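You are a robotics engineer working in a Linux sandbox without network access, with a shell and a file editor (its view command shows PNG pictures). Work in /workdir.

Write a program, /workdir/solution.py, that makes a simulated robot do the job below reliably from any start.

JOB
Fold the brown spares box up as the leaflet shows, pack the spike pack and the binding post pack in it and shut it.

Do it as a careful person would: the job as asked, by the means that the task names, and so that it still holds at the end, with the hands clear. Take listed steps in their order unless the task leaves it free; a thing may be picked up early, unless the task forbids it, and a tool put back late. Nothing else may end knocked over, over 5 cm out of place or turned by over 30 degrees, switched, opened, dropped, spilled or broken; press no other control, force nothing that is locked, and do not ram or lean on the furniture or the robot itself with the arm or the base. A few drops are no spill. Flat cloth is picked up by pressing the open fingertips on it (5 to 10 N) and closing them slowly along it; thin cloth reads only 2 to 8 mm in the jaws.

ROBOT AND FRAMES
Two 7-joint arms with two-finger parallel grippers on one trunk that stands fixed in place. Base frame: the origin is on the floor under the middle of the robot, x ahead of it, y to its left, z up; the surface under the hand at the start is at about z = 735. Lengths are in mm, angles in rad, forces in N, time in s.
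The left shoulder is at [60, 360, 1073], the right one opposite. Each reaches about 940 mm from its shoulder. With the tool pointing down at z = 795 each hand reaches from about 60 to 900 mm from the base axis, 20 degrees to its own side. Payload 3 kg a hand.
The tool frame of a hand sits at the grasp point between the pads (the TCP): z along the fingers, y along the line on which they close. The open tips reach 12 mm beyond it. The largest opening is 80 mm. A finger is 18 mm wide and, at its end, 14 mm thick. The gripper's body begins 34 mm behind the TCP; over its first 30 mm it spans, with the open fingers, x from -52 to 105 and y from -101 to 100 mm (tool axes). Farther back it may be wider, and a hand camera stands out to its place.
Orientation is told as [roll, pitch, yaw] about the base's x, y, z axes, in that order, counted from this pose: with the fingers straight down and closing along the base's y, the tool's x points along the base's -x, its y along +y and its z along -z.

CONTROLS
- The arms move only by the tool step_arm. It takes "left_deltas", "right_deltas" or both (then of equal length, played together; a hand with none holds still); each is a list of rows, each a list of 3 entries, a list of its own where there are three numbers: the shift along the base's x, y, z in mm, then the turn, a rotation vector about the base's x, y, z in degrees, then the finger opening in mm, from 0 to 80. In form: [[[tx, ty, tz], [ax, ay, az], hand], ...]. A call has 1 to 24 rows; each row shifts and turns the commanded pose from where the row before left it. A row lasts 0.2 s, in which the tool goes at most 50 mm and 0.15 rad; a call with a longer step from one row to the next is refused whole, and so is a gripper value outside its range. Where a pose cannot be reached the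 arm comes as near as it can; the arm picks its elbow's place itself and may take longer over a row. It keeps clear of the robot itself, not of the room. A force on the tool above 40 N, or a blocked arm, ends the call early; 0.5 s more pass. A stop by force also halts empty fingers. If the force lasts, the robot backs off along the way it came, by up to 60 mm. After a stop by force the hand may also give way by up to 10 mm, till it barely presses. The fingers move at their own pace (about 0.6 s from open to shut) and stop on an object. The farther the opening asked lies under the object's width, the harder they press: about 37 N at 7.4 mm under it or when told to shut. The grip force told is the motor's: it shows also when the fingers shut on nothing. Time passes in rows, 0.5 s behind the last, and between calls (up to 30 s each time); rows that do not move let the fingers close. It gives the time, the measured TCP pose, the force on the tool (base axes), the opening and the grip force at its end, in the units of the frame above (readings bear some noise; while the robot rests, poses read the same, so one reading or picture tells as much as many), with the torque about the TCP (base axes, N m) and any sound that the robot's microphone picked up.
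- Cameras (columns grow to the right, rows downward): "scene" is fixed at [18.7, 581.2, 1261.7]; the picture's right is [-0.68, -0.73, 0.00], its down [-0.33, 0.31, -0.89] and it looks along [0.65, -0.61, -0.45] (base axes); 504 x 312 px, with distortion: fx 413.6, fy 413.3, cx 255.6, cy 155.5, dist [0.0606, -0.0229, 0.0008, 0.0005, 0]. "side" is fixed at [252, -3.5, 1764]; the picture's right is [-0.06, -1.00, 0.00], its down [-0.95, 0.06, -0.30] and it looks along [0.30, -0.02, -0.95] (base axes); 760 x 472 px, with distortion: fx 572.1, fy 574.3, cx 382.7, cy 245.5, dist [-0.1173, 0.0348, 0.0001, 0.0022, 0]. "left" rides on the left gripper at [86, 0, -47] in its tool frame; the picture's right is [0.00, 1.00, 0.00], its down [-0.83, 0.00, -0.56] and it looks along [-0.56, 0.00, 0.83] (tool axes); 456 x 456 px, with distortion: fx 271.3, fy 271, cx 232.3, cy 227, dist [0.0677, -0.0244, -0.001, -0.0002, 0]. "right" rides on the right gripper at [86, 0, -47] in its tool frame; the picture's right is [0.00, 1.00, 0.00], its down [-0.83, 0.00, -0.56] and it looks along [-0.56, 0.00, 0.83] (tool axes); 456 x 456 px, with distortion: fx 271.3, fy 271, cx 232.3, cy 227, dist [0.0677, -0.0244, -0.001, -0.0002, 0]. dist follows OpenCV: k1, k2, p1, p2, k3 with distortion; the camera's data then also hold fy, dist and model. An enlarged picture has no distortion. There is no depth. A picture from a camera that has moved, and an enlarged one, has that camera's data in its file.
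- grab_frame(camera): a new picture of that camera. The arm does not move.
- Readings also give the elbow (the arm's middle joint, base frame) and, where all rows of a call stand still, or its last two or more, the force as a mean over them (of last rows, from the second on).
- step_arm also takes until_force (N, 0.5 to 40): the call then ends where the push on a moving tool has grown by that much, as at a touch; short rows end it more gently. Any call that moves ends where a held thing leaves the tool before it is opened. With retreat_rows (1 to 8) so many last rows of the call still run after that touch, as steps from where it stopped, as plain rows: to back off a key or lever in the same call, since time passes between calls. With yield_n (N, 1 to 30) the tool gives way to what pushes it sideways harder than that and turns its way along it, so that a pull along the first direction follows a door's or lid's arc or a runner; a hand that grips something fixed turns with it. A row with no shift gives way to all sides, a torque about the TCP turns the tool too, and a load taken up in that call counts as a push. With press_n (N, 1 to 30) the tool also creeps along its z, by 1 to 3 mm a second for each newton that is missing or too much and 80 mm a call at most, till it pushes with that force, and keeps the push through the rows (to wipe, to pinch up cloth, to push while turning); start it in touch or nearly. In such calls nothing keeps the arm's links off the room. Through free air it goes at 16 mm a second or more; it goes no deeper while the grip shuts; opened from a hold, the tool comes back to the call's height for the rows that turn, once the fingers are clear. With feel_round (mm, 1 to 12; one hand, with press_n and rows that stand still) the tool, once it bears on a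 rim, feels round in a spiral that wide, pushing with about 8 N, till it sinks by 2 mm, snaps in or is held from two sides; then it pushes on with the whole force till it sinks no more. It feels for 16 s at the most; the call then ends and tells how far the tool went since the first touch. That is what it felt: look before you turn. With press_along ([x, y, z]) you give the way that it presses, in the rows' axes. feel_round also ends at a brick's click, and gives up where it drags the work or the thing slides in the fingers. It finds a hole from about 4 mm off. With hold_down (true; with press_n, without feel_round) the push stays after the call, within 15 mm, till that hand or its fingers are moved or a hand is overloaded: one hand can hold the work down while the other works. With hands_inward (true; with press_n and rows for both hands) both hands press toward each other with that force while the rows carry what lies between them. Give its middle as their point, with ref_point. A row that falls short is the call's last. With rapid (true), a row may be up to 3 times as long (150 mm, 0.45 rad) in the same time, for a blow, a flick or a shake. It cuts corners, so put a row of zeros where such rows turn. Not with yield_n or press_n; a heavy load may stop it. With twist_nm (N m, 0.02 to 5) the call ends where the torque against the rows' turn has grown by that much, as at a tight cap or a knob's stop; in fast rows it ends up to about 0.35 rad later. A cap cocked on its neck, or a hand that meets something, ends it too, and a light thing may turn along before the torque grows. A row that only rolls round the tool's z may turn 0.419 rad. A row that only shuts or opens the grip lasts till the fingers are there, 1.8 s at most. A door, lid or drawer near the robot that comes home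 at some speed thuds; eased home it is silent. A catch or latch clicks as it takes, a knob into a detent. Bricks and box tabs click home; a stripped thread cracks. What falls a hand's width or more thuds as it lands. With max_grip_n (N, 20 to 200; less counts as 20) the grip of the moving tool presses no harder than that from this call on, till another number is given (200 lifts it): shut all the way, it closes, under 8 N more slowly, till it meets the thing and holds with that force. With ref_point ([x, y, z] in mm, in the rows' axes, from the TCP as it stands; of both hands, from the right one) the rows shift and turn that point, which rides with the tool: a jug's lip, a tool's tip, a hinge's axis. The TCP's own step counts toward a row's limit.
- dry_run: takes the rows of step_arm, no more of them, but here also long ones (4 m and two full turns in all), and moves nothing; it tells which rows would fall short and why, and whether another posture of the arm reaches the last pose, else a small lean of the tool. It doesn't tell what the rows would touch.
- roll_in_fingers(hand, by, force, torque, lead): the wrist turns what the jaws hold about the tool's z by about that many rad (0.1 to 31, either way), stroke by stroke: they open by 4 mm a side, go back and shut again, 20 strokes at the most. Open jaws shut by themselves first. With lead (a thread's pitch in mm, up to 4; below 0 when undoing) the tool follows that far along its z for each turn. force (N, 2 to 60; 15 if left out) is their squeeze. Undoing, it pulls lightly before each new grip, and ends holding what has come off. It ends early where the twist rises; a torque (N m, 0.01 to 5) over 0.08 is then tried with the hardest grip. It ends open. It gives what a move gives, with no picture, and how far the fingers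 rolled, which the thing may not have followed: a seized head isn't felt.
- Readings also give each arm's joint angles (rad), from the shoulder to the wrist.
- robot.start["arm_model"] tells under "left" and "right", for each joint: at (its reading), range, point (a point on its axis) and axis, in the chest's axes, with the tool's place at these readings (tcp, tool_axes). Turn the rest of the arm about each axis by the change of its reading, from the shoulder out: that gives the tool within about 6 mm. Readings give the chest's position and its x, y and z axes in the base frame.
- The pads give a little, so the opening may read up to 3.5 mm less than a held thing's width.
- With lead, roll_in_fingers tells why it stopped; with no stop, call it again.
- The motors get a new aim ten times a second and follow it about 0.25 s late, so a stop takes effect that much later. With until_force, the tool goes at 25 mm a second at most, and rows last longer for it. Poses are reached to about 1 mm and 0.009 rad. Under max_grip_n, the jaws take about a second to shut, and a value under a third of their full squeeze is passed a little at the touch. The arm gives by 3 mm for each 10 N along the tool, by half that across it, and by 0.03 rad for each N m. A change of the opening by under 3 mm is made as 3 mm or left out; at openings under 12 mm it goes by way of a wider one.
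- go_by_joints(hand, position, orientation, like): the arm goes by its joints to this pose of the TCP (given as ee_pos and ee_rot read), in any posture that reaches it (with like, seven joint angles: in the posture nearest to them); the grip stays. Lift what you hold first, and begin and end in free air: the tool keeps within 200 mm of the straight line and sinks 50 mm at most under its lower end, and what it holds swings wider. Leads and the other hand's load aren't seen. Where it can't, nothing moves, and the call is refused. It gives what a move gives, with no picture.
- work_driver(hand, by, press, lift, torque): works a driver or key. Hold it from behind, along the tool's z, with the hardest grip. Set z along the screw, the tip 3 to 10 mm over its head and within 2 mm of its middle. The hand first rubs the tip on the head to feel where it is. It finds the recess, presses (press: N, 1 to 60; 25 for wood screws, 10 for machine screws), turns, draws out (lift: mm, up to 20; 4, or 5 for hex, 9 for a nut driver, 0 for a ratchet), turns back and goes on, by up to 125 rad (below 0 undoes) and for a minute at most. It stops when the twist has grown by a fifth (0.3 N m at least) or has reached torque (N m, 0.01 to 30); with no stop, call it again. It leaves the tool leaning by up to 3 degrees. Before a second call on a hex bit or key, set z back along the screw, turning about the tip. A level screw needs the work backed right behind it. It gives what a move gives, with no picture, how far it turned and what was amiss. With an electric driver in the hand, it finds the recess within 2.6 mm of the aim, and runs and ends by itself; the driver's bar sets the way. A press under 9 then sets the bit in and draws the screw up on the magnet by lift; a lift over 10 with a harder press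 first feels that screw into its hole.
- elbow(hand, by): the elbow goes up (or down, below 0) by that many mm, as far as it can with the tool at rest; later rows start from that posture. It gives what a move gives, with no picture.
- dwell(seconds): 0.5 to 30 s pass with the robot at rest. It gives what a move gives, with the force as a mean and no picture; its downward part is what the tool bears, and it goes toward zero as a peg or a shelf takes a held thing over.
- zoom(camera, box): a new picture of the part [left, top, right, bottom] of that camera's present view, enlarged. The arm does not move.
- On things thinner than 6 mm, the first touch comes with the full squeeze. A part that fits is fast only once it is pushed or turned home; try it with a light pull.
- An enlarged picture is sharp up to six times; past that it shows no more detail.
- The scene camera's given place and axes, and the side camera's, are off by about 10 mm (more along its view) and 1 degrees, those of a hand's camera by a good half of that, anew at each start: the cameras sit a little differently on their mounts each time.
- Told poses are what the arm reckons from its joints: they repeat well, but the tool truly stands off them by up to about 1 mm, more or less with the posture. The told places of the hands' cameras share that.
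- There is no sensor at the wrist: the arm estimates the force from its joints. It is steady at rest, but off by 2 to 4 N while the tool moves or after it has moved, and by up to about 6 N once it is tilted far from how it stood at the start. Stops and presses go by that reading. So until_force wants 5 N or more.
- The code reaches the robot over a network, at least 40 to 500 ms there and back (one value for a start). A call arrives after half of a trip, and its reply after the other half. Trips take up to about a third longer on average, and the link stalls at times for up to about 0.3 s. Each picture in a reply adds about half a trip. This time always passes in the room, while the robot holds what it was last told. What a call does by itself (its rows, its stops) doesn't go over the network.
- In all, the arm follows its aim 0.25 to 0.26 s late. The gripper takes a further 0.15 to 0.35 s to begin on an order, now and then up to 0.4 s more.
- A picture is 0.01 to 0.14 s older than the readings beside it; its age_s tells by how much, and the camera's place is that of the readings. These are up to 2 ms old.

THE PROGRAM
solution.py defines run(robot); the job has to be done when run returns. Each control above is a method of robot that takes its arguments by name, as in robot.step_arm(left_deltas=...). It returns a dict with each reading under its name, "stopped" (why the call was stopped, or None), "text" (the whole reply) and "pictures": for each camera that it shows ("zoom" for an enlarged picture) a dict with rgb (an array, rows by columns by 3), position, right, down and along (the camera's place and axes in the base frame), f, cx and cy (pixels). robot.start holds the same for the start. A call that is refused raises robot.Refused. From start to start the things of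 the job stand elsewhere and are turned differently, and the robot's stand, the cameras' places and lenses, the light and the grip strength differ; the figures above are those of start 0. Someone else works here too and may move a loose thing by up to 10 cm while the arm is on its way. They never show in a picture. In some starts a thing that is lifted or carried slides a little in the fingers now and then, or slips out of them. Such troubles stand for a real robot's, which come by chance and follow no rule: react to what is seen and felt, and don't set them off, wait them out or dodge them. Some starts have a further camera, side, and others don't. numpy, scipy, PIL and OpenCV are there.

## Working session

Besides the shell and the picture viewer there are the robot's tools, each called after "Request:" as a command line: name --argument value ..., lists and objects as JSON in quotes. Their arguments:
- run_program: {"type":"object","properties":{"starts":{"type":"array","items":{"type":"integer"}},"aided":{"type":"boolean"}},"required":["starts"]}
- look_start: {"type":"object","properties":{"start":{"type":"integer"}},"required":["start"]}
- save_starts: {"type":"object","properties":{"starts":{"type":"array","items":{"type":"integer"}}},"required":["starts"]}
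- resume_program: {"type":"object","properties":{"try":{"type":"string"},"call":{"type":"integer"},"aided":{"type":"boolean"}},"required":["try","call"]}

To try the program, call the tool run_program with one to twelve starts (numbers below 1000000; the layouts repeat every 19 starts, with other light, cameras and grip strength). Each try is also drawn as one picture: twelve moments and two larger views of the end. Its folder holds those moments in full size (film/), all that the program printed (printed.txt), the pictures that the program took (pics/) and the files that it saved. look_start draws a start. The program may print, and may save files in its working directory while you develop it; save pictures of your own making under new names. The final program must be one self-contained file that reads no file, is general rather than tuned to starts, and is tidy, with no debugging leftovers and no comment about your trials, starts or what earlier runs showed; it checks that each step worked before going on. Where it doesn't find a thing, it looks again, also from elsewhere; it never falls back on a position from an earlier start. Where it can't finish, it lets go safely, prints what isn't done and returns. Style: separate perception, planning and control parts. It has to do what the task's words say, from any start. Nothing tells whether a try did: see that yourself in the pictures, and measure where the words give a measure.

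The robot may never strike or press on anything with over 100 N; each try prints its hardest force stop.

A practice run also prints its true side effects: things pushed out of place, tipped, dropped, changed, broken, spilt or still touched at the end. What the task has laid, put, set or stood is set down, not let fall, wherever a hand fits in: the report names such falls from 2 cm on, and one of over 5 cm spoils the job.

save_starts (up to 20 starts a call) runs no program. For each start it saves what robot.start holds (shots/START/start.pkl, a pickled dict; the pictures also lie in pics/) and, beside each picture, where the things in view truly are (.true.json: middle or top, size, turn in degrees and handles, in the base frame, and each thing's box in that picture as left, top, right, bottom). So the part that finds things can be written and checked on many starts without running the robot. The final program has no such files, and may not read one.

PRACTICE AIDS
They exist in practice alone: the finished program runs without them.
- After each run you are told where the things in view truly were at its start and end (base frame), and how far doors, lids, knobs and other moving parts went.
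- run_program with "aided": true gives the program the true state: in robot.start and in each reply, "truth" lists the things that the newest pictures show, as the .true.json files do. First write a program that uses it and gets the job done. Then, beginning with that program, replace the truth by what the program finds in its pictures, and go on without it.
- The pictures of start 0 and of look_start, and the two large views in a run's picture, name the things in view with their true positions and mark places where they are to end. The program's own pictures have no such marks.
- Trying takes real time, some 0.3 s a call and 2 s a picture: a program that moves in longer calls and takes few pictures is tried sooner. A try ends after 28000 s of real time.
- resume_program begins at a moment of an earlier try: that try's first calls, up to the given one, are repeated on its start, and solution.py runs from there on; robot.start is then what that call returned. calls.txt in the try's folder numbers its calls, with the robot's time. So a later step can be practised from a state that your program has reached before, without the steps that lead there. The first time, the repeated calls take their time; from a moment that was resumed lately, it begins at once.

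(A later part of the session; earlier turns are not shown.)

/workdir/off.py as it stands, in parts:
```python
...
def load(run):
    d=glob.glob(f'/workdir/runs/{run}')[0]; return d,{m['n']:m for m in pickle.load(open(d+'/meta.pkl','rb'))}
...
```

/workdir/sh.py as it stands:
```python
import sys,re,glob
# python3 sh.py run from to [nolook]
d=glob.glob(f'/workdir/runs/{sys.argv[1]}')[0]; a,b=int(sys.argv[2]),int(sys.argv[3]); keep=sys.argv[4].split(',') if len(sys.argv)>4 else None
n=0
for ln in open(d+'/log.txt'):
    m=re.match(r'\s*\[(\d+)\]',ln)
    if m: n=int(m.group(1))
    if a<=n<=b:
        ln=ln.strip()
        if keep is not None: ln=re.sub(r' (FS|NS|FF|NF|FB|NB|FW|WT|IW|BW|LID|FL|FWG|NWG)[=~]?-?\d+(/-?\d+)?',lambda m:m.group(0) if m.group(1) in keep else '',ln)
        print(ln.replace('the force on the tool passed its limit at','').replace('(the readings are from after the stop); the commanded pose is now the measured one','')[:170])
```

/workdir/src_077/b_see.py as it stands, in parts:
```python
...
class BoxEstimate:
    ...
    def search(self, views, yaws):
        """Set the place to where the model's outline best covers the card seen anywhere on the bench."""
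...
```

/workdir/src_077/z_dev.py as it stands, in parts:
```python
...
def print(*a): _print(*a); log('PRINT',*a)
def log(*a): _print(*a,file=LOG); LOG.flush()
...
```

```bash
cd /workdir && for s in 25 129; do echo == $s; awk '/==== 2/,/==== 3/' runs/077_start$s/log.txt | grep -B9 -A3 '!! stopped' | cut -c1-150; done
```

```text
== 25
    [45] 59s L(1,164,11.8) F-1,-0,1 w70 g0 |  | box 583 -135 0.3 z1
    [46] 62s L(-0,165,3.3) F-5,3,22 w70 g0 |  | box 584 -135 0.3 z1
    [47] 65s R(117,21,99.2) F1,-2,0 w65 g0 |  | box 584 -135 0.3 z1
  [48] LOOK r at 584 -134 0.1 err 0.1 0.9 -0.2 q 0.96 
    [49] 67s R(117,20,9.5) F1,-3,-1 w62 g0 |  | box 584 -135 0.3 z1
    [50] 69s R(111,21,2.1) F3,-3,1 w62 g0 |  | box 584 -135 0.3
    [51] 71s R(111,21,1.8) F8,-2,16 w62 g0 |  | box 584 -135 0.3
    [52] 77s R(111,21,1.9) F9,-3,17 w62 g9 |  | box 583 -135 0.2
    [53] 81s R(112,21,18.6) F-1,-1,1 w53 g0 | FS=11 | box 578 -134 -0.6
    !! stopped in row 15 (left hand): the force on the tool passed its limit at 40 N (the readings are from after the stop); the commanded pose is now
PRINT folding the far side: stopped in row 15 (left hand): the force on the tool passed its limit at 40 N (the readings are from after the stop); the 
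    [54] 82s R(113,21,111.5) F0,-0,-1 w53 g0 | FS=11 | box 577 -134 -0.6 z1
    [55] 85s L(3,165,3.7) F-1,0,3 w80 g0 | FS=11 | box 577 -134 -0.6 z1
== 129
    [67] 113s R(2,-222,190.3) F-0,-1,-1 w80 g0 | FS=90 FF=-22 FB~-22 | box 487 -198 -2.5 z1
  [68] LOOK r at 487 -196 -2.6 err 0.3 1.9 -0.1 q 0.98 0.98 FS91/90 FF-21/-22 FB-20/-22
    [69] 116s R(-117,21,100.3) F0,-0,-1 w65 g0 | FS=90 FF=-22 FB=-22 | box 487 -198 -2.6 z1
  [70] LOOK r at 487 -197 -2.4 err 0.1 1.6 0.2 q 0.93 FS91/90 FF-21/-22 FB-20/-22
    [71] 118s R(-116,21,8.7) F-1,-1,-0 w62 g0 | FS=90 FF=-22 FB=-22 | box 487 -198 -2.5 z1
    [72] 120s R(-112,22,2.2) F-1,-1,2 w62 g0 | FS=90 FF=-22 FB=-22 | box 487 -198 -2.5
    [73] 121s R(-111,22,2.1) F-6,1,12 w62 g0 | FS=90 FF=-22 FB=-22 | box 487 -198 -2.5
    [74] 127s R(-111,22,2.1) F-6,0,12 w62 g11 | FS=90 FF=-22 FB=-22 | box 487 -199 -2.4
    [75] 130s R(-113,23,19.1) F1,0,-2 w53 g0 | FS=90 NS=11 FF=-22 FB=-22 | box 494 -198 -0.9
    !! stopped in row 16 (left hand): the force on the tool passed its limit at 40 N (the readings are from after the stop); the commanded pose is now
PRINT folding the near side: stopped in row 16 (left hand): the force on the tool passed its limit at 40 N (the readings are from after the stop); the
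    [76] 132s R(-114,23,109.7) F3,0,-1 w53 g0 | FS=90 NS=11 FF=-22 FB=-22 | box 494 -198 -1.0 z1
    [77] 133s R(-114,23,111.2) F2,1,-1 w53 g0 | FS=90 NS=11 FF=-22 FB=-22 | box 494 -198 -1.0
```

```bash
cd /workdir && grep -A24 "^==== 148$" runs/077_start119/texts.txt | cut -c1-330 | grep -v "^left_\(op\|gr\)"; grep -E "^(14[4-9]|16[5-7]) " runs/077_start119/joints.txt | cut -c1-200; echo; grep -h "NS=15[5-9]\|NS=160" runs/077_start129/log.txt runs/074_start23/log.txt | cut -c1-170 | head -4; awk '/==== 2/,/==== 3/' runs/077_start119/log.txt | tail -22 | cut -c1-140
```

```text
==== 148
clock: 234.4
left_ee_pos: [487.0, -38.4, 750.4]
left_ee_rot: [0.0, -0.094, -1.541]
left_force: [0.5, 1.2, 0.2]
left_torque: [-0.19, -0.08, 0.09]
left_joint angles: [0.553, 0.667, 0.171, 2.087, -0.103, 0.333, -0.757]
left_elbow: [273.0, 212.0, 1271.0]
right_ee_pos: [466.0, -182.9, 771.0]
right_ee_rot: [0.058, -0.005, 1.562]
right_force: [-3.4, 1.4, 7.9]
right_torque: [-0.2, 0.18, -0.05]
right_opening: 80.1
right_grasp_force: 0.0
right_joint angles: [-0.171, 0.447, 0.471, 2.492, -0.543, 0.347, -0.775]
right_elbow: [265.8, -357.9, 1326.0]
right joints allow a turn about the tool's z of: [3.491, -3.316]
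chest position: [-0.4, 0.1, 1073.1]
chest axes: [[1.0, 0.0, 0.0003], [0.0, 1.0, 0.0001], [-0.0003, -0.0001, 1.0]]
stops so far: 1, the hardest at 40 N
stopped in row 13 (right hand): the force on the tool passed its limit at 40 N (the readings are from after the stop); the commanded pose is now the measured one
==== 149
clock: 235.8
144 l[273.0, 211.1, 1270.9][0.555, 0.665, 0.171, 2.091, -0.106, 0.333, -0.763] r[230.0, -313.9, 1347.9][0.208, 0.318, 0.119, 2.738, -0.963, 0.07, -0.274]
145 l[273.0, 211.1, 1270.9][0.557, 0.665, 0.169, 2.091, -0.105, 0.332, -0.757] r[222.9, -336.0, 1354.9][-0.026, 0.281, 0.351, 2.702, -0.719, 0.168, -0.534]
146 l[273.0, 211.1, 1270.9][0.557, 0.665, 0.169, 2.091, -0.105, 0.332, -0.757] r[222.9, -339.0, 1355.1][-0.059, 0.281, 0.382, 2.684, -0.677, 0.188, -0.578]
147 l[273.0, 211.1, 1270.9][0.557, 0.667, 0.171, 2.091, -0.105, 0.332, -0.759] r[256.2, -350.9, 1334.0][-0.131, 0.403, 0.431, 2.541, -0.586, 0.286, -0.717]
148 l[273.0, 212.0, 1271.0][0.553, 0.667, 0.171, 2.087, -0.103, 0.333, -0.757] r[265.8, -357.9, 1326.0][-0.171, 0.447, 0.471, 2.492, -0.543, 0.347, -0.775]
149 l[273.2, 212.1, 1272.2][0.553, 0.665, 0.173, 2.091, -0.105, 0.333, -0.759] r[188.1, -350.1, 1374.0][-0.37, 0.176, 0.74, 2.566, -0.208, 0.492, -1.011]
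165 l[275.0, 215.1, 1271.1][0.536, 0.667, 0.183, 2.089, -0.14, 0.337, -0.723] r[236.0, -359.9, 1348.0][-0.239, 0.333, 0.529, 2.628, -0.792, 0.248, -0.578]
166 l[275.0, 215.1, 1271.1][0.536, 0.667, 0.183, 2.089, -0.14, 0.337, -0.721] r[268.1, -372.0, 1324.0][-0.26, 0.463, 0.539, 2.482, -0.731, 0.347, -0.681]
167 l[276.0, 214.9, 1271.0][0.534, 0.668, 0.185, 2.086, -0.14, 0.34, -0.723] r[277.0, -378.2, 1316.2][-0.29, 0.506, 0.574, 2.436, -0.677, 0.412, -0.745]

    [95] 172s L(-1,164,3.9) F-1,0,22 w69 g0 R(-17,22,15.6) F-1,-3,12 w80 g0 | FS=90 NS=160 FF=-21 NF=-69 FB=-22 NB=-69 | box 498 -198 -0.2
    [70] 140s L(-1,165,3.8) F3,-1,20 w70 g0 R(-18,22,15.4) F1,1,11 w80 g0 | FS=90 NS=159 FF=-22 NF=-67 FB=-22 NB=-67 | box 492 -270 3.0
    [207] 316s R(-27,19,109.8) F-1,1,-1 w80 g0 | FS=90 NS=84 FF=-25 NF=-7 FB=-25 NB=-7 | box 500 -195 2.2 z1
    [208] 318s L(-8,139,169.5) F-0,2,-1 w80 g0 R(-16,-227,190.5) F-0,1,-0 w80 g0 | FS=90 NS=84 FF=-25 NF=-7 FB~-25 NB=-7 | box 500 -195 2.2 
  [210] LOOK lr at 499 -195 2.1 err -0.4 0.1 -0.1 q 0.97 0.97 FS91/90 NS85/84 FF-24/-25 NF-7/-7 FB-23/-25 NB-6/-7
    [211] 321s L(0,164,104.1) F-0,1,-1 w70 g0 | FS=90 NS=84 FF=-25 NF=-7 FB~-25 NB=-7 | box 500 -195 2.2 z1
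  [212] LOOK l at 500 -195 2.2 err -0.1 -0.0 -0.0 q 0.94 FS90/90 NS84/84 FF-25/-25 NF-7/-7 FB-26/-25 NB-6/-7
    [213] 322s L(-1,163,12.5) F-0,1,0 w70 g0 | FS=90 NS=84 FF=-25 NF=-7 FB~-25 NB=-7 | box 500 -195 2.2 z1
    [214] 324s L(-1,163,3.1) F-3,3,19 w70 g0 | FS=90 NS=84 FF=-25 NF=-7 FB~-25 NB=-7 | box 500 -195 2.3 z1
    [215] 327s R(-118,21,100.3) F-1,-0,0 w66 g0 | FS=90 NS=84 FF=-25 NF=-7 FB=-25 NB=-7 | box 500 -195 2.3 z1
    [216] 328s L(-1,163,3.1) F-3,3,19 w70 g0 R(-118,20,100.5) F-1,0,0 w66 g0 | FS=90 NS=84 FF=-25 NF=-7 FB=-25 NB=-7 | box 500 -195 2.3 z1
    !! right hand out of reach, approached as far as the arm can: row 1
  [217] LOOK r at 499 -196 2.0 err -0.6 -1.2 -0.4 q 0.83 FS90/90 NS83/84 FF-25/-25 NF-7/-7 FB-26/-25 NB-6/-7
    [218] 329s R(-78,20,58.5) F-1,1,-0 w80 g0 | FS=90 NS=84 FF=-25 NF=-7 FB=-25 NB=-7 | box 500 -195 2.4 z1
    [219] 333s R(-61,19,46.4) F-3,2,-0 w80 g0 | FS=90 NS=84 FF=-25 NF=-7 FB=-25 NB=-7 | box 500 -195 2.4 z1
    [220] 336s R(-24,18,30.2) F-2,1,4 w80 g0 | FS=90 NS=136 FF=-25 NF=-7 FB=-25 NB=-7 | box 502 -194 2.6
    [221] 339s R(-20,18,24.6) F-5,2,11 w80 g0 | FS=90 NS=145 FF=-25 NF=-20 FB=-25 NB=-20 | box 502 -194 2.6
    [222] 348s L(-1,163,2.9) F-2,3,18 w70 g0 R(-20,18,24.2) F-4,2,10 w80 g1 | FS=90 NS=146 FF=-25 NF=-23 FB=-25 NB=-23 | box 502 -194 2.6
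    [223] 352s R(-100,19,93.1) F-1,1,-2 w80 g0 | FS=90 NS=86 FF=-25 NF=-9 FB=-25 NB=-10 | box 502 -194 2.6 z1
    [224] 353s R(-100,18,109.5) F0,1,-1 w80 g0 | FS=90 NS=86 FF=-25 NF=-9 FB=-25 NB=-10 | box 502 -194 2.6 z1
    [225] 355s R(-5,-227,190.4) F-2,3,-2 w80 g0 | FS=90 NS=86 FF=-25 NF=-9 FB~-25 NB=-10 | box 502 -194 2.7 z1
  [226] LOOK r at 502 -195 2.6 err -0.3 -0.7 -0.1 q 0.97 0.97 FS91/90 NS86/86 FF-24/-25 NF-10/-9 FB-23/-25 NB-9/-10
  [226] end of step at 502 -195 2.6 err -0.3 -0.7 -0.1 q  FS91/90 NS86/86 FF-24/-25 NF-10/-9 FB-23/-25 NB-9/-10
==== 3 fold the ears in call 226
```

```bash
cd /workdir && python3 sh.py 077_start129 89 97 NS,NF | cut -c1-140; for n in 91 92 93 94; do grep -A24 "^==== $n$" runs/077_start129/texts.txt | grep -E "^right_(ee|torque|force|joint)" | tr '\n' ' '; echo; done; echo; for n in 218 219 220 221 222 223; do grep -A26 "^==== $n$" runs/077_start119/texts.txt | grep -E "^right_(ee|torque|force|joint)" | head -5| tr '\n' ' '; echo; done; python3 - <<'E'
import pickle,glob
d=pickle.load(open(glob.glob('/workdir/shots/*/start.pkl')[0],'rb'))
print([j['range'] for j in d['arm_model']['right']['joints']] if 'joints' in d['arm_model']['right'] else d['arm_model']['right'])
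E
```

```text
[89] LOOK r at 494 -197 -0.9 err -0.2 1.0 0.1 q 0.90 NS11/11 NF0/0
[90] 151s R(-111,21,20.3) F0,-0,-1 w80 g0 | NS=11 | box 494 -198 -1.0 z1
[91] 156s R(-80,22,40.3) F-7,-5,0 w80 g1 | NS=58 | box 498 -198 -0.2 z1
[92] 158s R(-65,22,46.6) F-7,-3,2 w80 g1 | NS=76 | box 498 -198 -0.2
[93] 161s R(-26,22,29.7) F-3,1,3 w80 g0 | NS=134 | box 498 -198 -0.2
[94] 164s R(-21,23,21.7) F-10,-7,33 w80 g0 | NS=147 NF=-20 | box 498 -198 -0.2
[95] 172s L(-1,164,3.9) F-1,0,22 w69 g0 R(-17,22,15.6) F-1,-3,12 w80 g0 | NS=160 NF=-69 | box 498 -198 -0.2
[96] 177s R(-98,23,79.8) F0,-2,-1 w80 g0 | NS=94 NF=-35 | box 498 -198 -0.2 z1
[97] 178s R(-98,23,109.8) F-1,-0,-2 w80 g0 | NS=94 NF=-35 | box 498 -198 -0.2 z1
right_ee_pos: [418.4, -175.4, 787.3] right_ee_rot: [-0.045, 0.0, 1.559] right_force: [-6.7, -5.3, 0.1] right_torque: [0.16, 0.14, 0.01] right_joint angles: [-0.213, 0.34, 0.524, 2.644, -0.86, 0.239, -0.435] 
right_ee_pos: [432.7, -175.5, 793.6] right_ee_rot: [-0.043, 0.0, 1.555] right_force: [-7.4, -2.7, 2.1] right_torque: [0.05, 0.02, -0.01] right_joint angles: [-0.251, 0.342, 0.562, 2.618, -0.803, 0.269, -0.496] 
right_ee_pos: [472.3, -175.4, 776.7] right_ee_rot: [0.007, -0.002, 1.555] right_force: [-3.0, 0.9, 3.3] right_torque: [0.03, 0.26, -0.08] right_joint angles: [-0.272, 0.471, 0.564, 2.473, -0.745, 0.36, -0.599] 
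right_ee_pos: [478.5, -175.0, 768.7] right_ee_rot: [0.042, -0.003, 1.562] right_force: [-10.4, -7.4, 32.6] right_torque: [0.4, 1.5, 0.1] right_joint angles: [-0.283, 0.517, 0.572, 2.431, -0.721, 0.398, -0.644] 

right_ee_pos: [421.3, -178.5, 805.5] right_ee_rot: [-0.054, 0.002, 1.604] right_force: [-1.0, 0.7, -0.1] right_torque: [-0.01, -0.17, 0.03] right_joint angles: [-1.738, -0.326, 2.382, 2.669, 0.796, 0.267, -1.702] 
right_ee_pos: [438.2, -178.6, 793.4] right_ee_rot: [-0.054, 0.0, 1.604] right_force: [-2.8, 1.8, -0.3] right_torque: [-0.21, -0.27, 0.01] right_joint angles: [-1.977, -0.349, 2.583, 2.623, 0.719, 0.23, -1.672] 
right_ee_pos: [477.3, -177.1, 777.2] right_ee_rot: [0.005, 0.002, 1.606] right_force: [-1.8, 0.5, 3.7] right_torque: [0.04, 0.1, 0.1] right_joint angles: [-2.32, -0.41, 2.815, 2.491, 0.464, 0.293, -1.532] 
right_ee_pos: [481.3, -177.1, 771.6] right_ee_rot: [0.014, 0.0, 1.606] right_force: [-4.7, 1.8, 11.1] right_torque: [-0.04, 0.48, 0.03] right_joint angles: [-2.335, -0.435, 2.826, 2.468, 0.478, 0.304, -1.548] 
right_ee_pos: [481.6, -177.2, 771.2] right_ee_rot: [0.012, 0.0, 1.606] right_force: [-3.8, 1.9, 10.1] right_torque: [-0.04, 0.44, 0.01] right_joint angles: [-2.337, -0.436, 2.827, 2.468, 0.48, 0.302, -1.55] 
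right_ee_pos: [401.4, -180.0, 840.1] right_ee_rot: [0.001, 0.002, 1.606] right_force: [-0.6, 0.5, -2.1] right_torque: [-0.08, -0.07, -0.05] right_joint angles: [-1.655, -0.091, 2.19, 2.763, 0.222, 0.337, -1.278] 
{'at': [0.04939, -0.29636, 0.0829, 2.41571, 0.02845, 1.02189, 0.11432], 'range': [[-2.86234, 2.86234], [-1.72788, 1.72788], [-2.86234, 2.86234], [0.10472, 3.03687], [-2.86234, 2.86234], [-0.57596, 3.12414], [-3.64774, 2.07694]], 'point': [[60.0, -360.0, 0.0], [60.0, -360.0, 0.0], [-32.2, -364.6, 302.2], [46.0, -353.9, 326.2], [413.9, -309.4, 196.1], [413.9, -309.4, 196.1], [501.3, -299.4, 89.1]], 'axis': [[0.0, 0.0, 1.0], [-0.0494, 0.9988, 0.0], [-0.2918, -0.0144, 0.9564], [-0.1283, 0.9914, -0.0242], [0.8474, 0.0969, -0.522], [-0.1135, 0.9935, 0.0001], [-0.0003, 0.0001, -1.0]], 'slides': [False, False, False, False, False, False, False], 'tcp': [501.3, -299.4, -10.9], 'tool_axes': [[-1.0, 0.0005, 0.0003], [0.0005, 1.0, 0.0001], [-0.0003, 0.0001, -1.0]]}
```

```bash
cd /workdir && python3 - <<'E'
import glob,re
for d in sorted(glob.glob('runs/07[047]_*'))+sorted(glob.glob('runs/06[78]_*')):
    T=open(d+'/log.txt').read()
    if '==== 3' not in T or '==== 2' not in T: continue
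    L=[l for l in T.split('==== 2')[1].split('==== 3')[0].split('\n') if '| box' in l]
    out=[]
    for i,l in enumerate(L):
        m=re.search(r'L\(.* R\((\S+),(\S+),(\S+)\) F(\S+),(\S+),(\S+) w80',l)
        if m and float(m[3])<35:
            k='FS' if float(m[1])>0 else 'NS'
            a=lambda l:int((re.findall(k+r'[=~](\d+)',l) or [0])[0])
            p=re.search(r'R\((\S+),(\S+),(\S+)\) F(\S+),(\S+),(\S+) w80',L[i-1])
            out.append(f"{k} {a(L[i-1])} z{p[3]} F{p[6]} > {a(l)} z{m[3]} F{m[6]} rest {a(L[i+2])}")
    e=T.split('==== 4')[1].split('==== 5')[0] if '==== 5' in T else ''
    wt=re.findall(r'WT[=~](\d+)',e)[-1:] ; s0=re.findall(r'FS[=~](\d+) NS[=~](\d+)',e)[:1]
    print(d[5:].ljust(13),re.search(r'box (\d+)',L[0])[1],' | '.join(out),s0,wt)
E
```

```text
070_start11   579 FS 145 z24.2 F23 > 156 z18.1 F15 rest 91 | NS 147 z22.7 F28 > 159 z16.4 F11 rest 94 [('86', '86')] ['88']
070_start12   583 FS 145 z23.7 F22 > 154 z18.8 F15 rest 91 | NS 147 z22.3 F27 > 160 z16.1 F9 rest 94 [('88', '86')] ['88']
070_start13   583 FS 145 z24.0 F23 > 154 z18.9 F16 rest 91 | NS 147 z22.8 F29 > 159 z16.8 F12 rest 94 [('88', '87')] ['89']
070_start14   588 NS 148 z23.0 F27 > 160 z16.5 F9 rest 94 [('85', '87')] ['89']
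070_start15   488 FS 145 z22.9 F25 > 154 z18.1 F16 rest 91 | NS 145 z21.5 F31 > 156 z16.9 F15 rest 92 [('86', '86')] ['88']
070_start7    541 NS 146 z21.4 F32 > 159 z15.4 F12 rest 93 [('84', '87')] ['90']
074_start11   579 FS 145 z24.3 F25 > 154 z19.8 F17 rest 90 | NS 147 z22.5 F30 > 160 z16.0 F12 rest 94 [('86', '87')] ['90']
074_start19   586 FS 144 z24.6 F23 > 152 z20.4 F16 rest 90 | NS 148 z22.7 F28 > 160 z16.3 F10 rest 95 [('86', '87')] ['88']
074_start23   485 FS 145 z23.4 F24 > 154 z18.8 F15 rest 91 | NS 146 z21.6 F32 > 159 z15.4 F11 rest 93 [('87', '87')] ['88']
074_start35   540 FS 144 z23.7 F22 > 152 z19.9 F16 rest 90 | NS 148 z23.0 F28 > 160 z16.5 F11 rest 94 [('84', '87')] ['89']
074_start36   540 FS 145 z23.6 F22 > 155 z18.1 F14 rest 91 | NS 146 z22.5 F27 > 159 z16.2 F10 rest 94 [('87', '87')] ['90']
074_start37   581 FS 144 z23.7 F23 > 152 z19.9 F16 rest 90 | NS 146 z22.7 F28 > 158 z17.1 F11 rest 93 [('86', '88')] ['83']
077_start114  585 FS 144 z24.2 F20 > 150 z21.0 F16 rest 89 | NS 148 z23.1 F28 > 160 z16.3 F10 rest 94 [('86', '86')] ['91']
077_start115  630 FS 144 z24.3 F20 > 151 z20.5 F14 rest 89 | NS 147 z22.9 F27 > 159 z16.8 F10 rest 94 [('87', '87')] ['88']
077_start116  539 FS 145 z24.0 F21 > 154 z19.1 F14 rest 90 | NS 146 z22.4 F26 > 158 z16.4 F11 rest 93 [('86', '87')] ['87']
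077_start117  540 FS 145 z23.6 F24 > 156 z18.2 F14 rest 92 | NS 147 z22.4 F28 > 159 z16.2 F9 rest 94 [('88', '87')] ['88']
077_start119  488 FS 145 z22.8 F25 > 156 z17.5 F15 rest 91 | NS 145 z24.6 F11 > 146 z24.2 F10 rest 86 [('86', '84')] ['87']
077_start122  585 FS 143 z23.5 F22 > 150 z20.3 F18 rest 89 | NS 148 z23.1 F27 > 160 z16.8 F11 rest 94 [('85', '87')] ['89']
077_start123  539 FS 144 z23.2 F20 > 151 z19.6 F15 rest 89 | NS 146 z22.1 F27 > 158 z16.3 F11 rest 93 [('84', '87')] ['88']
077_start124  534 FS 145 z23.8 F22 > 157 z17.6 F13 rest 92 | NS 147 z22.2 F31 > 160 z15.9 F11 rest 94 [('88', '86')] ['89']
077_start126  583 FS 145 z24.5 F24 > 154 z19.6 F16 rest 91 | NS 147 z22.8 F30 > 160 z16.5 F12 rest 94 [('87', '87')] ['89']
077_start127  585 FS 144 z24.0 F19 > 150 z20.6 F14 rest 89 | NS 147 z23.3 F27 > 160 z16.9 F11 rest 94 [('86', '88')] ['87']
077_start129  492 FS 145 z23.5 F23 > 154 z18.9 F14 rest 90 | NS 147 z21.7 F33 > 160 z15.6 F12 rest 94 [('85', '88')] ['88']
077_start25   583 FS 144 z23.7 F23 > 151 z19.9 F18 rest 89 | NS 148 z23.0 F29 > 160 z15.9 F12 rest 95 [('85', '88')] ['88']
067_start1    629 FS 143 z24.5 F21 > 149 z21.5 F18 rest 88 | NS 147 z22.8 F28 > 160 z16.3 F12 rest 95 [('83', '87')] ['90']
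067_start2    538 FS 145 z24.1 F23 > 155 z19.0 F14 rest 91 | NS 147 z23.2 F29 > 159 z16.3 F12 rest 94 [('86', '87')] ['88']
067_start3    534 FS 143 z23.3 F22 > 150 z20.3 F17 rest 88 | NS 148 z22.8 F31 > 160 z16.4 F12 rest 95 [('86', '87')] ['89']
067_start5    487 FS 144 z23.2 F24 > 153 z19.3 F17 rest 90 | NS 148 z22.7 F34 > 161 z16.2 F13 rest 95 [('87', '87')] ['85']
068_start1    626 NS 148 z23.3 F28 > 160 z17.0 F12 rest 95 [('86', '87')] ['89']
068_start10   538 FS 144 z23.9 F23 > 152 z19.6 F17 rest 90 | NS 148 z23.0 F29 > 160 z16.3 F11 rest 95 [('86', '88')] ['89']
068_start7    540 NS 147 z22.3 F30 > 160 z16.0 F10 rest 94 [('87', '88')] ['89']
068_start8    587 FS 144 z23.4 F20 > 150 z20.0 F15 rest 89 | NS 148 z22.9 F26 > 160 z16.5 F9 rest 94 [('83', '87')] ['87']
068_start9    538 FS 145 z23.7 F23 > 155 z18.5 F14 rest 91 | NS 147 z22.7 F29 > 160 z16.1 F11 rest 94 [('87', '86')] ['88']
```

```bash
cd /workdir && python3 - <<'E'
import glob,re,numpy as np
for d in sorted(glob.glob('runs/07[347]_*')):
    J=[]
    for l in open(d+'/joints.txt'):
        a=re.findall(r'\[([^\]]*)\]',l); J.append((int(l.split()[0]),*[np.array(eval(x)) for x in a]))
    if len(J)<50: continue
    L=np.array([j[2] for j in J]); R=np.array([j[4] for j in J]); n=np.array([j[0] for j in J])
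    T=open(d+'/log.txt').read()
    short=re.findall(r'\[(\d+)\][^\n]*\n\s+!! (\w+) hand out of reach[^\n]*?(would meet|$)',T,re.M)
    f=lambda A:'j1 %.1f..%.1f j2min %.2f j3 %.1f..%.1f j5 %.1f..%.1f j6min %.2f j7 %.1f..%.1f'%(A[:,0].min(),A[:,0].max(),A[:,1].min(),A[:,2].min(),A[:,2].max(),A[:,4].min(),A[:,4].max(),A[:,5].min(),A[:,6].min(),A[:,6].max())
    print(d[5:].ljust(13),re.findall(r'box (\d+)',T)[-1],'R',f(R),[(a,b[0],c[:1]) for a,b,c in short], 'LEFT '+f(L) if abs(L[:,2]).max()>1.6 or L[:,5].min()<0.05 else '')
E
grep -E "^(20[1-9]|21[1-6]|225|228|232|240|260|300|350|400) " runs/077_start119/joints.txt | sed 's/ l\[.* r/ r/'
```

```text
073_start15   497 R j1 -1.8..0.5 j2min -0.33 j3 -1.0..1.7 j5 -1.7..1.1 j6min -0.13 j7 -2.5..0.7 [('296', 'r', '')] LEFT j1 -0.3..1.1 j2min 0.12 j3 -0.4..0.9 j5 -0.8..0.1 j6min -0.07 j7 -1.2..1.0
074_start11   589 R j1 -0.5..0.7 j2min -0.43 j3 -0.6..0.8 j5 -0.6..1.0 j6min -0.07 j7 -2.4..0.8 [] LEFT j1 -0.5..0.8 j2min -0.39 j3 -0.1..0.9 j5 -0.6..0.2 j6min -0.06 j7 -1.2..0.9
074_start19   599 R j1 -0.5..1.4 j2min -0.43 j3 -1.1..0.8 j5 -0.6..1.3 j6min -0.01 j7 -2.5..0.7 [] LEFT j1 -0.6..0.6 j2min -0.40 j3 -0.1..1.0 j5 -0.7..0.1 j6min -0.07 j7 -1.3..0.9
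074_start23   490 R j1 -1.0..0.9 j2min -0.44 j3 -1.3..1.1 j5 -1.2..1.2 j6min -0.38 j7 -2.6..0.8 [('138', 'r', ''), ('158', 'l', 'w'), ('198', 'l', 'w')] 
074_start35   543 R j1 -0.3..1.3 j2min -0.42 j3 -1.6..0.7 j5 -0.6..1.2 j6min -0.13 j7 -2.6..0.7 [] LEFT j1 -0.6..0.6 j2min -0.40 j3 -0.0..1.2 j5 -1.0..0.1 j6min -0.02 j7 -0.8..1.1
074_start36   545 R j1 -0.4..1.2 j2min -0.43 j3 -1.5..0.6 j5 -0.6..1.2 j6min -0.15 j7 -2.6..0.8 [] 
074_start37   586 R j1 -0.6..0.7 j2min -0.43 j3 -0.6..0.8 j5 -0.6..1.0 j6min -0.10 j7 -2.4..0.7 [] LEFT j1 -0.5..0.7 j2min -0.39 j3 -0.0..1.0 j5 -0.7..0.2 j6min -0.07 j7 -1.0..1.1
077_start114  597 R j1 -0.5..0.7 j2min -0.43 j3 -0.6..0.8 j5 -0.6..1.0 j6min -0.01 j7 -2.4..0.7 [] LEFT j1 -0.3..0.7 j2min -0.40 j3 -0.1..0.8 j5 -0.4..0.2 j6min -0.06 j7 -1.3..0.9
077_start115  640 R j1 -0.4..0.8 j2min -0.43 j3 -0.5..0.7 j5 -0.6..0.9 j6min 0.09 j7 -2.3..0.7 [] LEFT j1 -0.4..0.6 j2min -0.39 j3 -0.1..0.8 j5 -0.5..0.1 j6min -0.03 j7 -1.3..1.0
077_start116  550 R j1 -0.3..1.1 j2min -0.42 j3 -1.3..0.9 j5 -0.8..1.2 j6min -0.09 j7 -2.5..1.3 [] LEFT j1 -1.1..1.0 j2min -0.53 j3 -0.5..1.7 j5 -1.0..0.8 j6min -0.12 j7 -1.8..0.7
077_start117  541 R j1 -0.7..0.7 j2min -0.43 j3 -1.0..0.8 j5 -0.7..1.1 j6min -0.18 j7 -2.5..0.8 [] 
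077_start119  494 R j1 -2.6..0.7 j2min -1.00 j3 -0.7..2.8 j5 -1.7..2.2 j6min -0.31 j7 -3.1..0.7 [('216', 'r', ''), ('241', 'r', ''), ('366', 'r', ''), ('424', 'r', '')] LEFT j1 0.1..1.8 j2min -0.39 j3 -1.0..0.6 j5 -0.6..1.2 j6min -0.08 j7 -2.0..1.2
077_start122  597 R j1 -0.1..1.0 j2min -0.43 j3 -0.8..0.6 j5 -0.4..1.1 j6min 0.01 j7 -2.4..0.6 [] LEFT j1 -0.5..0.6 j2min -0.40 j3 -0.1..0.8 j5 -0.6..0.1 j6min -0.07 j7 -1.6..0.9
077_start123  541 R j1 -0.2..1.3 j2min -0.74 j3 -1.5..0.4 j5 -0.6..1.3 j6min -0.21 j7 -2.6..0.7 [('186', 'l', 'w')] 
077_start124  542 R j1 -0.3..1.2 j2min -0.65 j3 -1.5..0.6 j5 -0.6..1.2 j6min -0.15 j7 -2.6..0.7 [] 
077_start126  589 R j1 -0.8..0.6 j2min -0.43 j3 -0.5..1.0 j5 -0.8..0.9 j6min -0.05 j7 -2.3..0.8 [] LEFT j1 -0.2..0.8 j2min -0.39 j3 -0.1..0.7 j5 -0.4..0.4 j6min -0.07 j7 -1.6..0.9
077_start127  590 R j1 -0.2..1.1 j2min -0.43 j3 -0.9..0.7 j5 -0.5..1.1 j6min -0.02 j7 -2.4..0.7 [] LEFT j1 -0.5..0.6 j2min -0.40 j3 -0.2..1.0 j5 -0.6..0.2 j6min -0.09 j7 -1.3..0.8
077_start129  494 R j1 -0.9..1.1 j2min -0.92 j3 -1.4..1.1 j5 -1.1..1.3 j6min -0.29 j7 -2.7..0.8 [('114', 'r', ''), ('183', 'l', 'w')] 
077_start25   585 R j1 -0.2..0.9 j2min -0.42 j3 -0.9..0.5 j5 -0.5..1.1 j6min -0.04 j7 -2.5..0.7 [] LEFT j1 -1.7..0.7 j2min -0.39 j3 -0.1..2.2 j5 -1.4..0.2 j6min 0.11 j7 -0.9..1.1
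201 r[204.0, -379.1, 1365.2][-0.618, 0.267, 0.974, 2.525, -0.417, 0.538, -0.878]
202 r[204.0, -379.1, 1365.2][-0.618, 0.269, 0.974, 2.525, -0.417, 0.538, -0.878]
203 r[204.0, -379.1, 1365.2][-0.618, 0.269, 0.974, 2.525, -0.417, 0.538, -0.878]
204 r[204.0, -379.1, 1365.2][-0.618, 0.269, 0.974, 2.525, -0.417, 0.538, -0.878]
205 r[204.0, -379.1, 1365.2][-0.618, 0.269, 0.974, 2.525, -0.417, 0.538, -0.878]
206 r[204.0, -379.1, 1365.2][-0.618, 0.269, 0.974, 2.525, -0.417, 0.538, -0.878]
207 r[204.0, -379.1, 1365.2][-0.618, 0.269, 0.974, 2.525, -0.417, 0.538, -0.878]
208 r[114.0, -322.0, 1393.1][-1.047, -0.176, 0.923, 2.58, 0.225, 0.688, -1.895]
211 r[113.1, -320.0, 1392.9][-1.042, -0.182, 0.922, 2.585, 0.23, 0.679, -1.897]
213 r[113.1, -320.0, 1392.9][-1.042, -0.182, 0.922, 2.585, 0.23, 0.679, -1.897]
214 r[113.1, -320.0, 1392.9][-1.042, -0.182, 0.922, 2.585, 0.23, 0.679, -1.897]
215 r[100.9, -277.9, 1385.9][-0.92, -0.138, 1.529, 2.813, 0.379, 0.356, -1.351]
216 r[102.0, -279.0, 1387.1][-0.92, -0.134, 1.525, 2.813, 0.38, 0.354, -1.356]
225 r[109.0, -453.1, 1382.2][-1.95, 0.274, 1.789, 2.52, -0.408, 0.728, -1.447]
232 r[306.0, -450.0, 1267.9][-0.55, 0.723, 0.684, 2.162, -0.887, 0.569, -0.82]
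240 r[86.0, -262.7, 1384.0][-0.939, -0.284, 1.246, 2.882, 0.675, 0.435, -1.946]
260 r[266.0, -482.0, 1295.1][-0.733, 0.602, 0.607, 2.463, -0.773, 0.276, -1.061]
300 r[236.0, -467.0, 1326.1][-0.831, 0.48, 0.784, 2.791, -0.41, 0.045, -1.302]
400 r[230.8, -268.0, 1335.9][-2.344, -0.433, 2.349, 2.653, 0.543, 0.618, -2.087]
```

```bash
cd /workdir && python3 - <<'E'
import glob,re,numpy as np
for d in sorted(glob.glob('runs/077_*')):
    T=open(d+'/log.txt').read()
    c=[int(x) for x in re.findall(r'==== \d .* call (\d+)',T)]+[int(re.findall(r'\[(\d+)\]',T)[-1])]
    looks=[(int(n),min(map(float,q.split()[-1:])),e) for n,e,q in re.findall(r'\[(\d+)\] LOOK \w+ at \S+ \S+ \S+ err (\S+ \S+ \S+) q ((?:\d\.\d\d ?)+)',T)]
    low=[(n,q) for n,q,e in looks if q<0.7]
    big=[(n,e) for n,q,e in looks if max(abs(float(x)) for x in e.split()[:2])>3.2 or abs(float(e.split()[2]))>1]
    print(d[5:].ljust(13),np.diff(c),'low',low,'big',big)
E
python3 fb.py 077 | awk '/start/{s=$1} /top/{n++; split($0,a,"top"); split(a[2],b," "); split(b[2],r,"rest"); if ($0 ~ /g0 top/){k++; print s,$0}} END{print k"/"n}' | cut -c1-110
```

```text
077_start114  [12 14 47 60 68 33 49 39 32 31] low [] big [(137, '0.4 -3.4 0.0')]
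077_start115  [12 48 46 59 63 33 49 40 32 31] low [] big []
077_start116  [ 12  45 102  59  66  29  63  40  54  31] low [] big []
077_start117  [12 14 60 59 63 32 49 39 32 31] low [] big []
077_start119  [ 12  67 147  60  66  33  79  40  32  31] low [] big []
077_start122  [12 31 46 59 62 28 49 40 32 31] low [] big []
077_start123  [12 31 60 59 67 32 48 40 32 31] low [] big [(118, '0.6 3.6 0.4')]
077_start124  [12 31 46 59 62 33 48 39 32 31] low [] big []
077_start126  [12 46 74 59 63 32 49 40 32 31] low [] big []
077_start127  [12 30 48 58 67 29 50 39 32 31] low [] big []
077_start129  [12 31 56 60 63 33 49 40 32 31] low [] big [(187, '-1.1 12.7 -0.1')]
077_start25   [12 30 55 59 62 32 49 40 39 31] low [] big [(183, '-0.1 3.8 -0.1')]
077_start25    FS [52] z1.9 H9 N17 g9 > H1 N1 g0 top11 rest11 slide6
077_start25    FL [236] z1.9 H13 N18 g11 > H10 N12 g0 top9 rest9 slide4
077_start114    FWG[269] z2.0 H9 N17 g13 > H5 N12 g0 top8 rest8 slide1
077_start116    FS [67] z2.0 H9 N15 g10 > H9 N13 g0 top0 rest0 slide0
077_start116    FS [81] z2.0 H8 N15 g11 > H6 N11 g0 top0 rest0 slide0
077_start116    FS [95] z1.9 H9 N17 g8 > H8 N14 g0 top0 rest0 slide1
077_start116    FS [109] z1.7 H11 N16 g11 > H7 N12 g0 top0 rest0 slide1
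077_start116    NS [144] z1.6 H5 N14 g10 > H7 N11 g0 top9 rest9 slide6
077_start116    NWG[326] z1.6 H4 N13 g8 > H2 N8 g0 top0 rest0 slide0
077_start117    FS [36] z2.3 H9 N16 g13 > H11 N12 g0 top5 rest5 slide4
077_start117    FWG[275] z1.8 H6 N18 g12 > H8 N10 g0 top9 rest9 slide0
077_start119    FS [89] z2.2 H11 N14 g14 > H12 N11 g0 top4 rest4 slide4
077_start119    FS [103] z2.2 H10 N15 g15 > H10 N12 g0 top9 rest9 slide4
077_start119    NS [124] z1.9 H6 N10 g8 > H2 N6 g0 top3 rest3 slide2
077_start119    NWG[398] z2.1 H3 N12 g4 > H3 N6 g0 top0 rest0 slide0
077_start119    FWG[450] z1.7 H9 N17 g14 > H12 N12 g0 top7 rest7 slide1
077_start123    FS [53] z1.9 H9 N15 g11 > H10 N11 g0 top0 rest0 slide1
077_start123    FS [67] z1.8 H13 N13 g10 > H12 N10 g0 top9 rest9 slide2
077_start123    NS [88] z1.7 H9 N18 g12 > H5 N10 g0 top9 rest9 slide2
077_start124    FS [53] z2.1 H10 N17 g12 > H10 N16 g0 top11 rest11 slide4
077_start124    FWG[277] z2.0 H11 N16 g14 > H5 N13 g0 top11 rest11 slide0
077_start126    FS [68] z2.8 H12 N14 g10 > H9 N14 g0 top0 rest0 slide1
077_start126    FS [82] z3.1 H11 N17 g12 > H6 N14 g0 top3 rest3 slide1
077_start127    FS [54] z1.7 H10 N15 g12 > H10 N10 g0 top8 rest9 slide2
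077_start129    FS [53] z2.1 H9 N15 g10 > H9 N13 g0 top9 rest9 slide4
077_start129    NS [74] z2.1 H6 N12 g11 > H1 N-2 g0 top11 rest11 slide7
26/84
```

```bash
cd /workdir && awk '/==== 8/,/==== 9/' runs/077_start116/log.txt | sed -E 's/ (FS|NS|FF|NF|FB|NB|FW|WT|IW|FWG|NWG|FL|BW|LID)[=~]-?[0-9]+//g' | cut -c1-130 | sed -n 19,62p
```

```text
    [433] 875s L(82,286,111.0) F1,-1,0 w70 g0 | | box 548 -12 -0.9
    pack 434 spike [634. 272.  -0.] miss 1.3 ([634.0, 272.0, 746.0], 0.0)
    [435] 876s L(82,285,54.9) F1,2,-0 w70 g0 | | box 548 -12 -0.8
    pack 436 spike [634. 272.   0.] miss 1.1 ([634.0, 272.0, 746.0], 0.0)
    [437] 878s L(82,286,36.5) F1,2,-0 w70 g0 | | box 548 -12 -0.8
    [438] 880s L(83,286,4.8) F1,-1,-2 w70 g0 | | box 548 -12 -0.8
    [439] 882s L(83,286,5.0) F1,-1,-2 w44 g21 | | box 548 -12 -0.8
    [440] 884s L(82,286,75.6) F0,-1,-2 w29 g0 | | box 548 -12 -0.8
    !! stopped in row 5 (left hand): the held thing left the tool; the commanded pose is now the measured one
    [441] 884s L(82,285,75.6) F0,0,-1 w0 g16 R(1,-368,270.6) F1,0,1 w72 g0 | | box 548 -12 -0.8
PRINT packing the spike pack: the spike pack is not in the fingers
    [442] 886s L(82,285,75.6) F0,0,-1 w24 g0 | | box 548 -12 -0.8
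    [443] 887s L(81,286,90.5) F0,1,-2 w24 g0 | | box 548 -12 -0.9
    [444] 888s L(81,286,109.7) F1,1,-2 w24 g0 | | box 548 -12 -0.9
    [445] 890s L(81,286,109.8) F1,1,-1 w48 g0 | | box 548 -12 -0.9
    [446] 891s L(81,286,109.7) F1,1,-1 w48 g0 | | box 548 -12 -0.9
    [447] 892s R(1,-369,271.4) F1,0,1 w72 g0 | | box 548 -12 -0.9
    [448] 893s R(1,-369,270.0) F2,-0,-1 w72 g0 | | box 548 -12 -0.9
    [449] 894s L(81,286,110.8) F1,1,-1 w48 g0 | | box 548 -12 -0.9
    [450] 897s L(0,40,149.7) F2,2,-0 w80 g0 | | box 548 -12 -0.7
  [451] LOOK l at 548 -12 -0.8 err -0.2 -0.0 -0.0 q 0.94 BW36/37 LID19/15 FL55/57 FWG94/94 NWG94/93
    pack 451 bindi [579.   9. -90.] miss 2.0 ([580.0, 7.0, 749.0], 89.0)
    [452] 898s L(-0,40,200.3) F1,-0,-0 w80 g0 | | box 548 -12 -0.8
    [453] 901s L(-131,200,260.1) F2,0,-1 w80 g0 | | box 548 -13 -0.8
    pack 454 bindi [580.   5. -90.] miss 3.9 ([580.0, 7.0, 749.0], 89.0)
    pack 454 spike [634. 271.   1.] miss 3.6 ([635.0, 273.0, 746.0], 1.0)
    [455] 904s L(81,285,110.0) F0,2,-0 w70 g0 | | box 548 -12 -0.9
    pack 456 spike [634. 273.   1.] miss 1.3 ([635.0, 273.0, 746.0], 1.0)
    [457] 905s L(83,286,55.5) F1,-0,-2 w70 g0 | | box 548 -12 -0.8
    pack 458 spike [635. 273.   1.] miss 1.1 ([635.0, 273.0, 746.0], 1.0)
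    [459] 906s L(83,287,36.0) F1,1,-0 w70 g0 | | box 548 -12 -0.8
    [460] 908s L(83,286,5.6) F1,-0,-1 w70 g0 | | box 548 -12 -0.8
    [461] 911s L(83,286,5.5) F1,-1,-0 w44 g21 | | box 548 -12 -0.8
    [462] 912s L(82,287,75.8) F1,1,-3 w44 g21 | | box 548 -12 -0.9
    [463] 916s L(-31,-36,75.7) F1,1,-2 w44 g22 | | box 548 -12 -0.7
    [464] 918s L(-32,-35,26.7) F0,-0,-1 w44 g21 | | box 548 -12 -0.7
    [465] 919s L(-31,-36,8.9) F0,-2,-1 w44 g21 | | box 548 -12 -0.7
    [466] 921s L(-31,-36,9.0) F1,-2,0 w54 g0 | | box 548 -12 -0.7
    [467] 922s L(-31,-35,106.1) F0,1,-1 w54 g0 | | box 548 -12 -0.7
    [468] 923s L(-31,-35,110.5) F1,1,-1 w54 g0 | | box 548 -12 -0.7
    [469] 924s L(-0,40,150.3) F-1,1,-2 w80 g0 | | box 548 -12 -0.7
  [470] LOOK l at 547 -12 -0.7 err -0.5 -0.1 -0.0 q 0.94 BW36/37 LID19/15 FL55/57 FWG94/94 NWG94/93
    pack 470 bindi [578.   8.  89.] miss 2.0 ([580.0, 7.0, 749.0], 89.0)
    pack 470 spike [515. -49.  89.] miss 2.2 ([517.0, -48.0, 749.0], 89.0)
```

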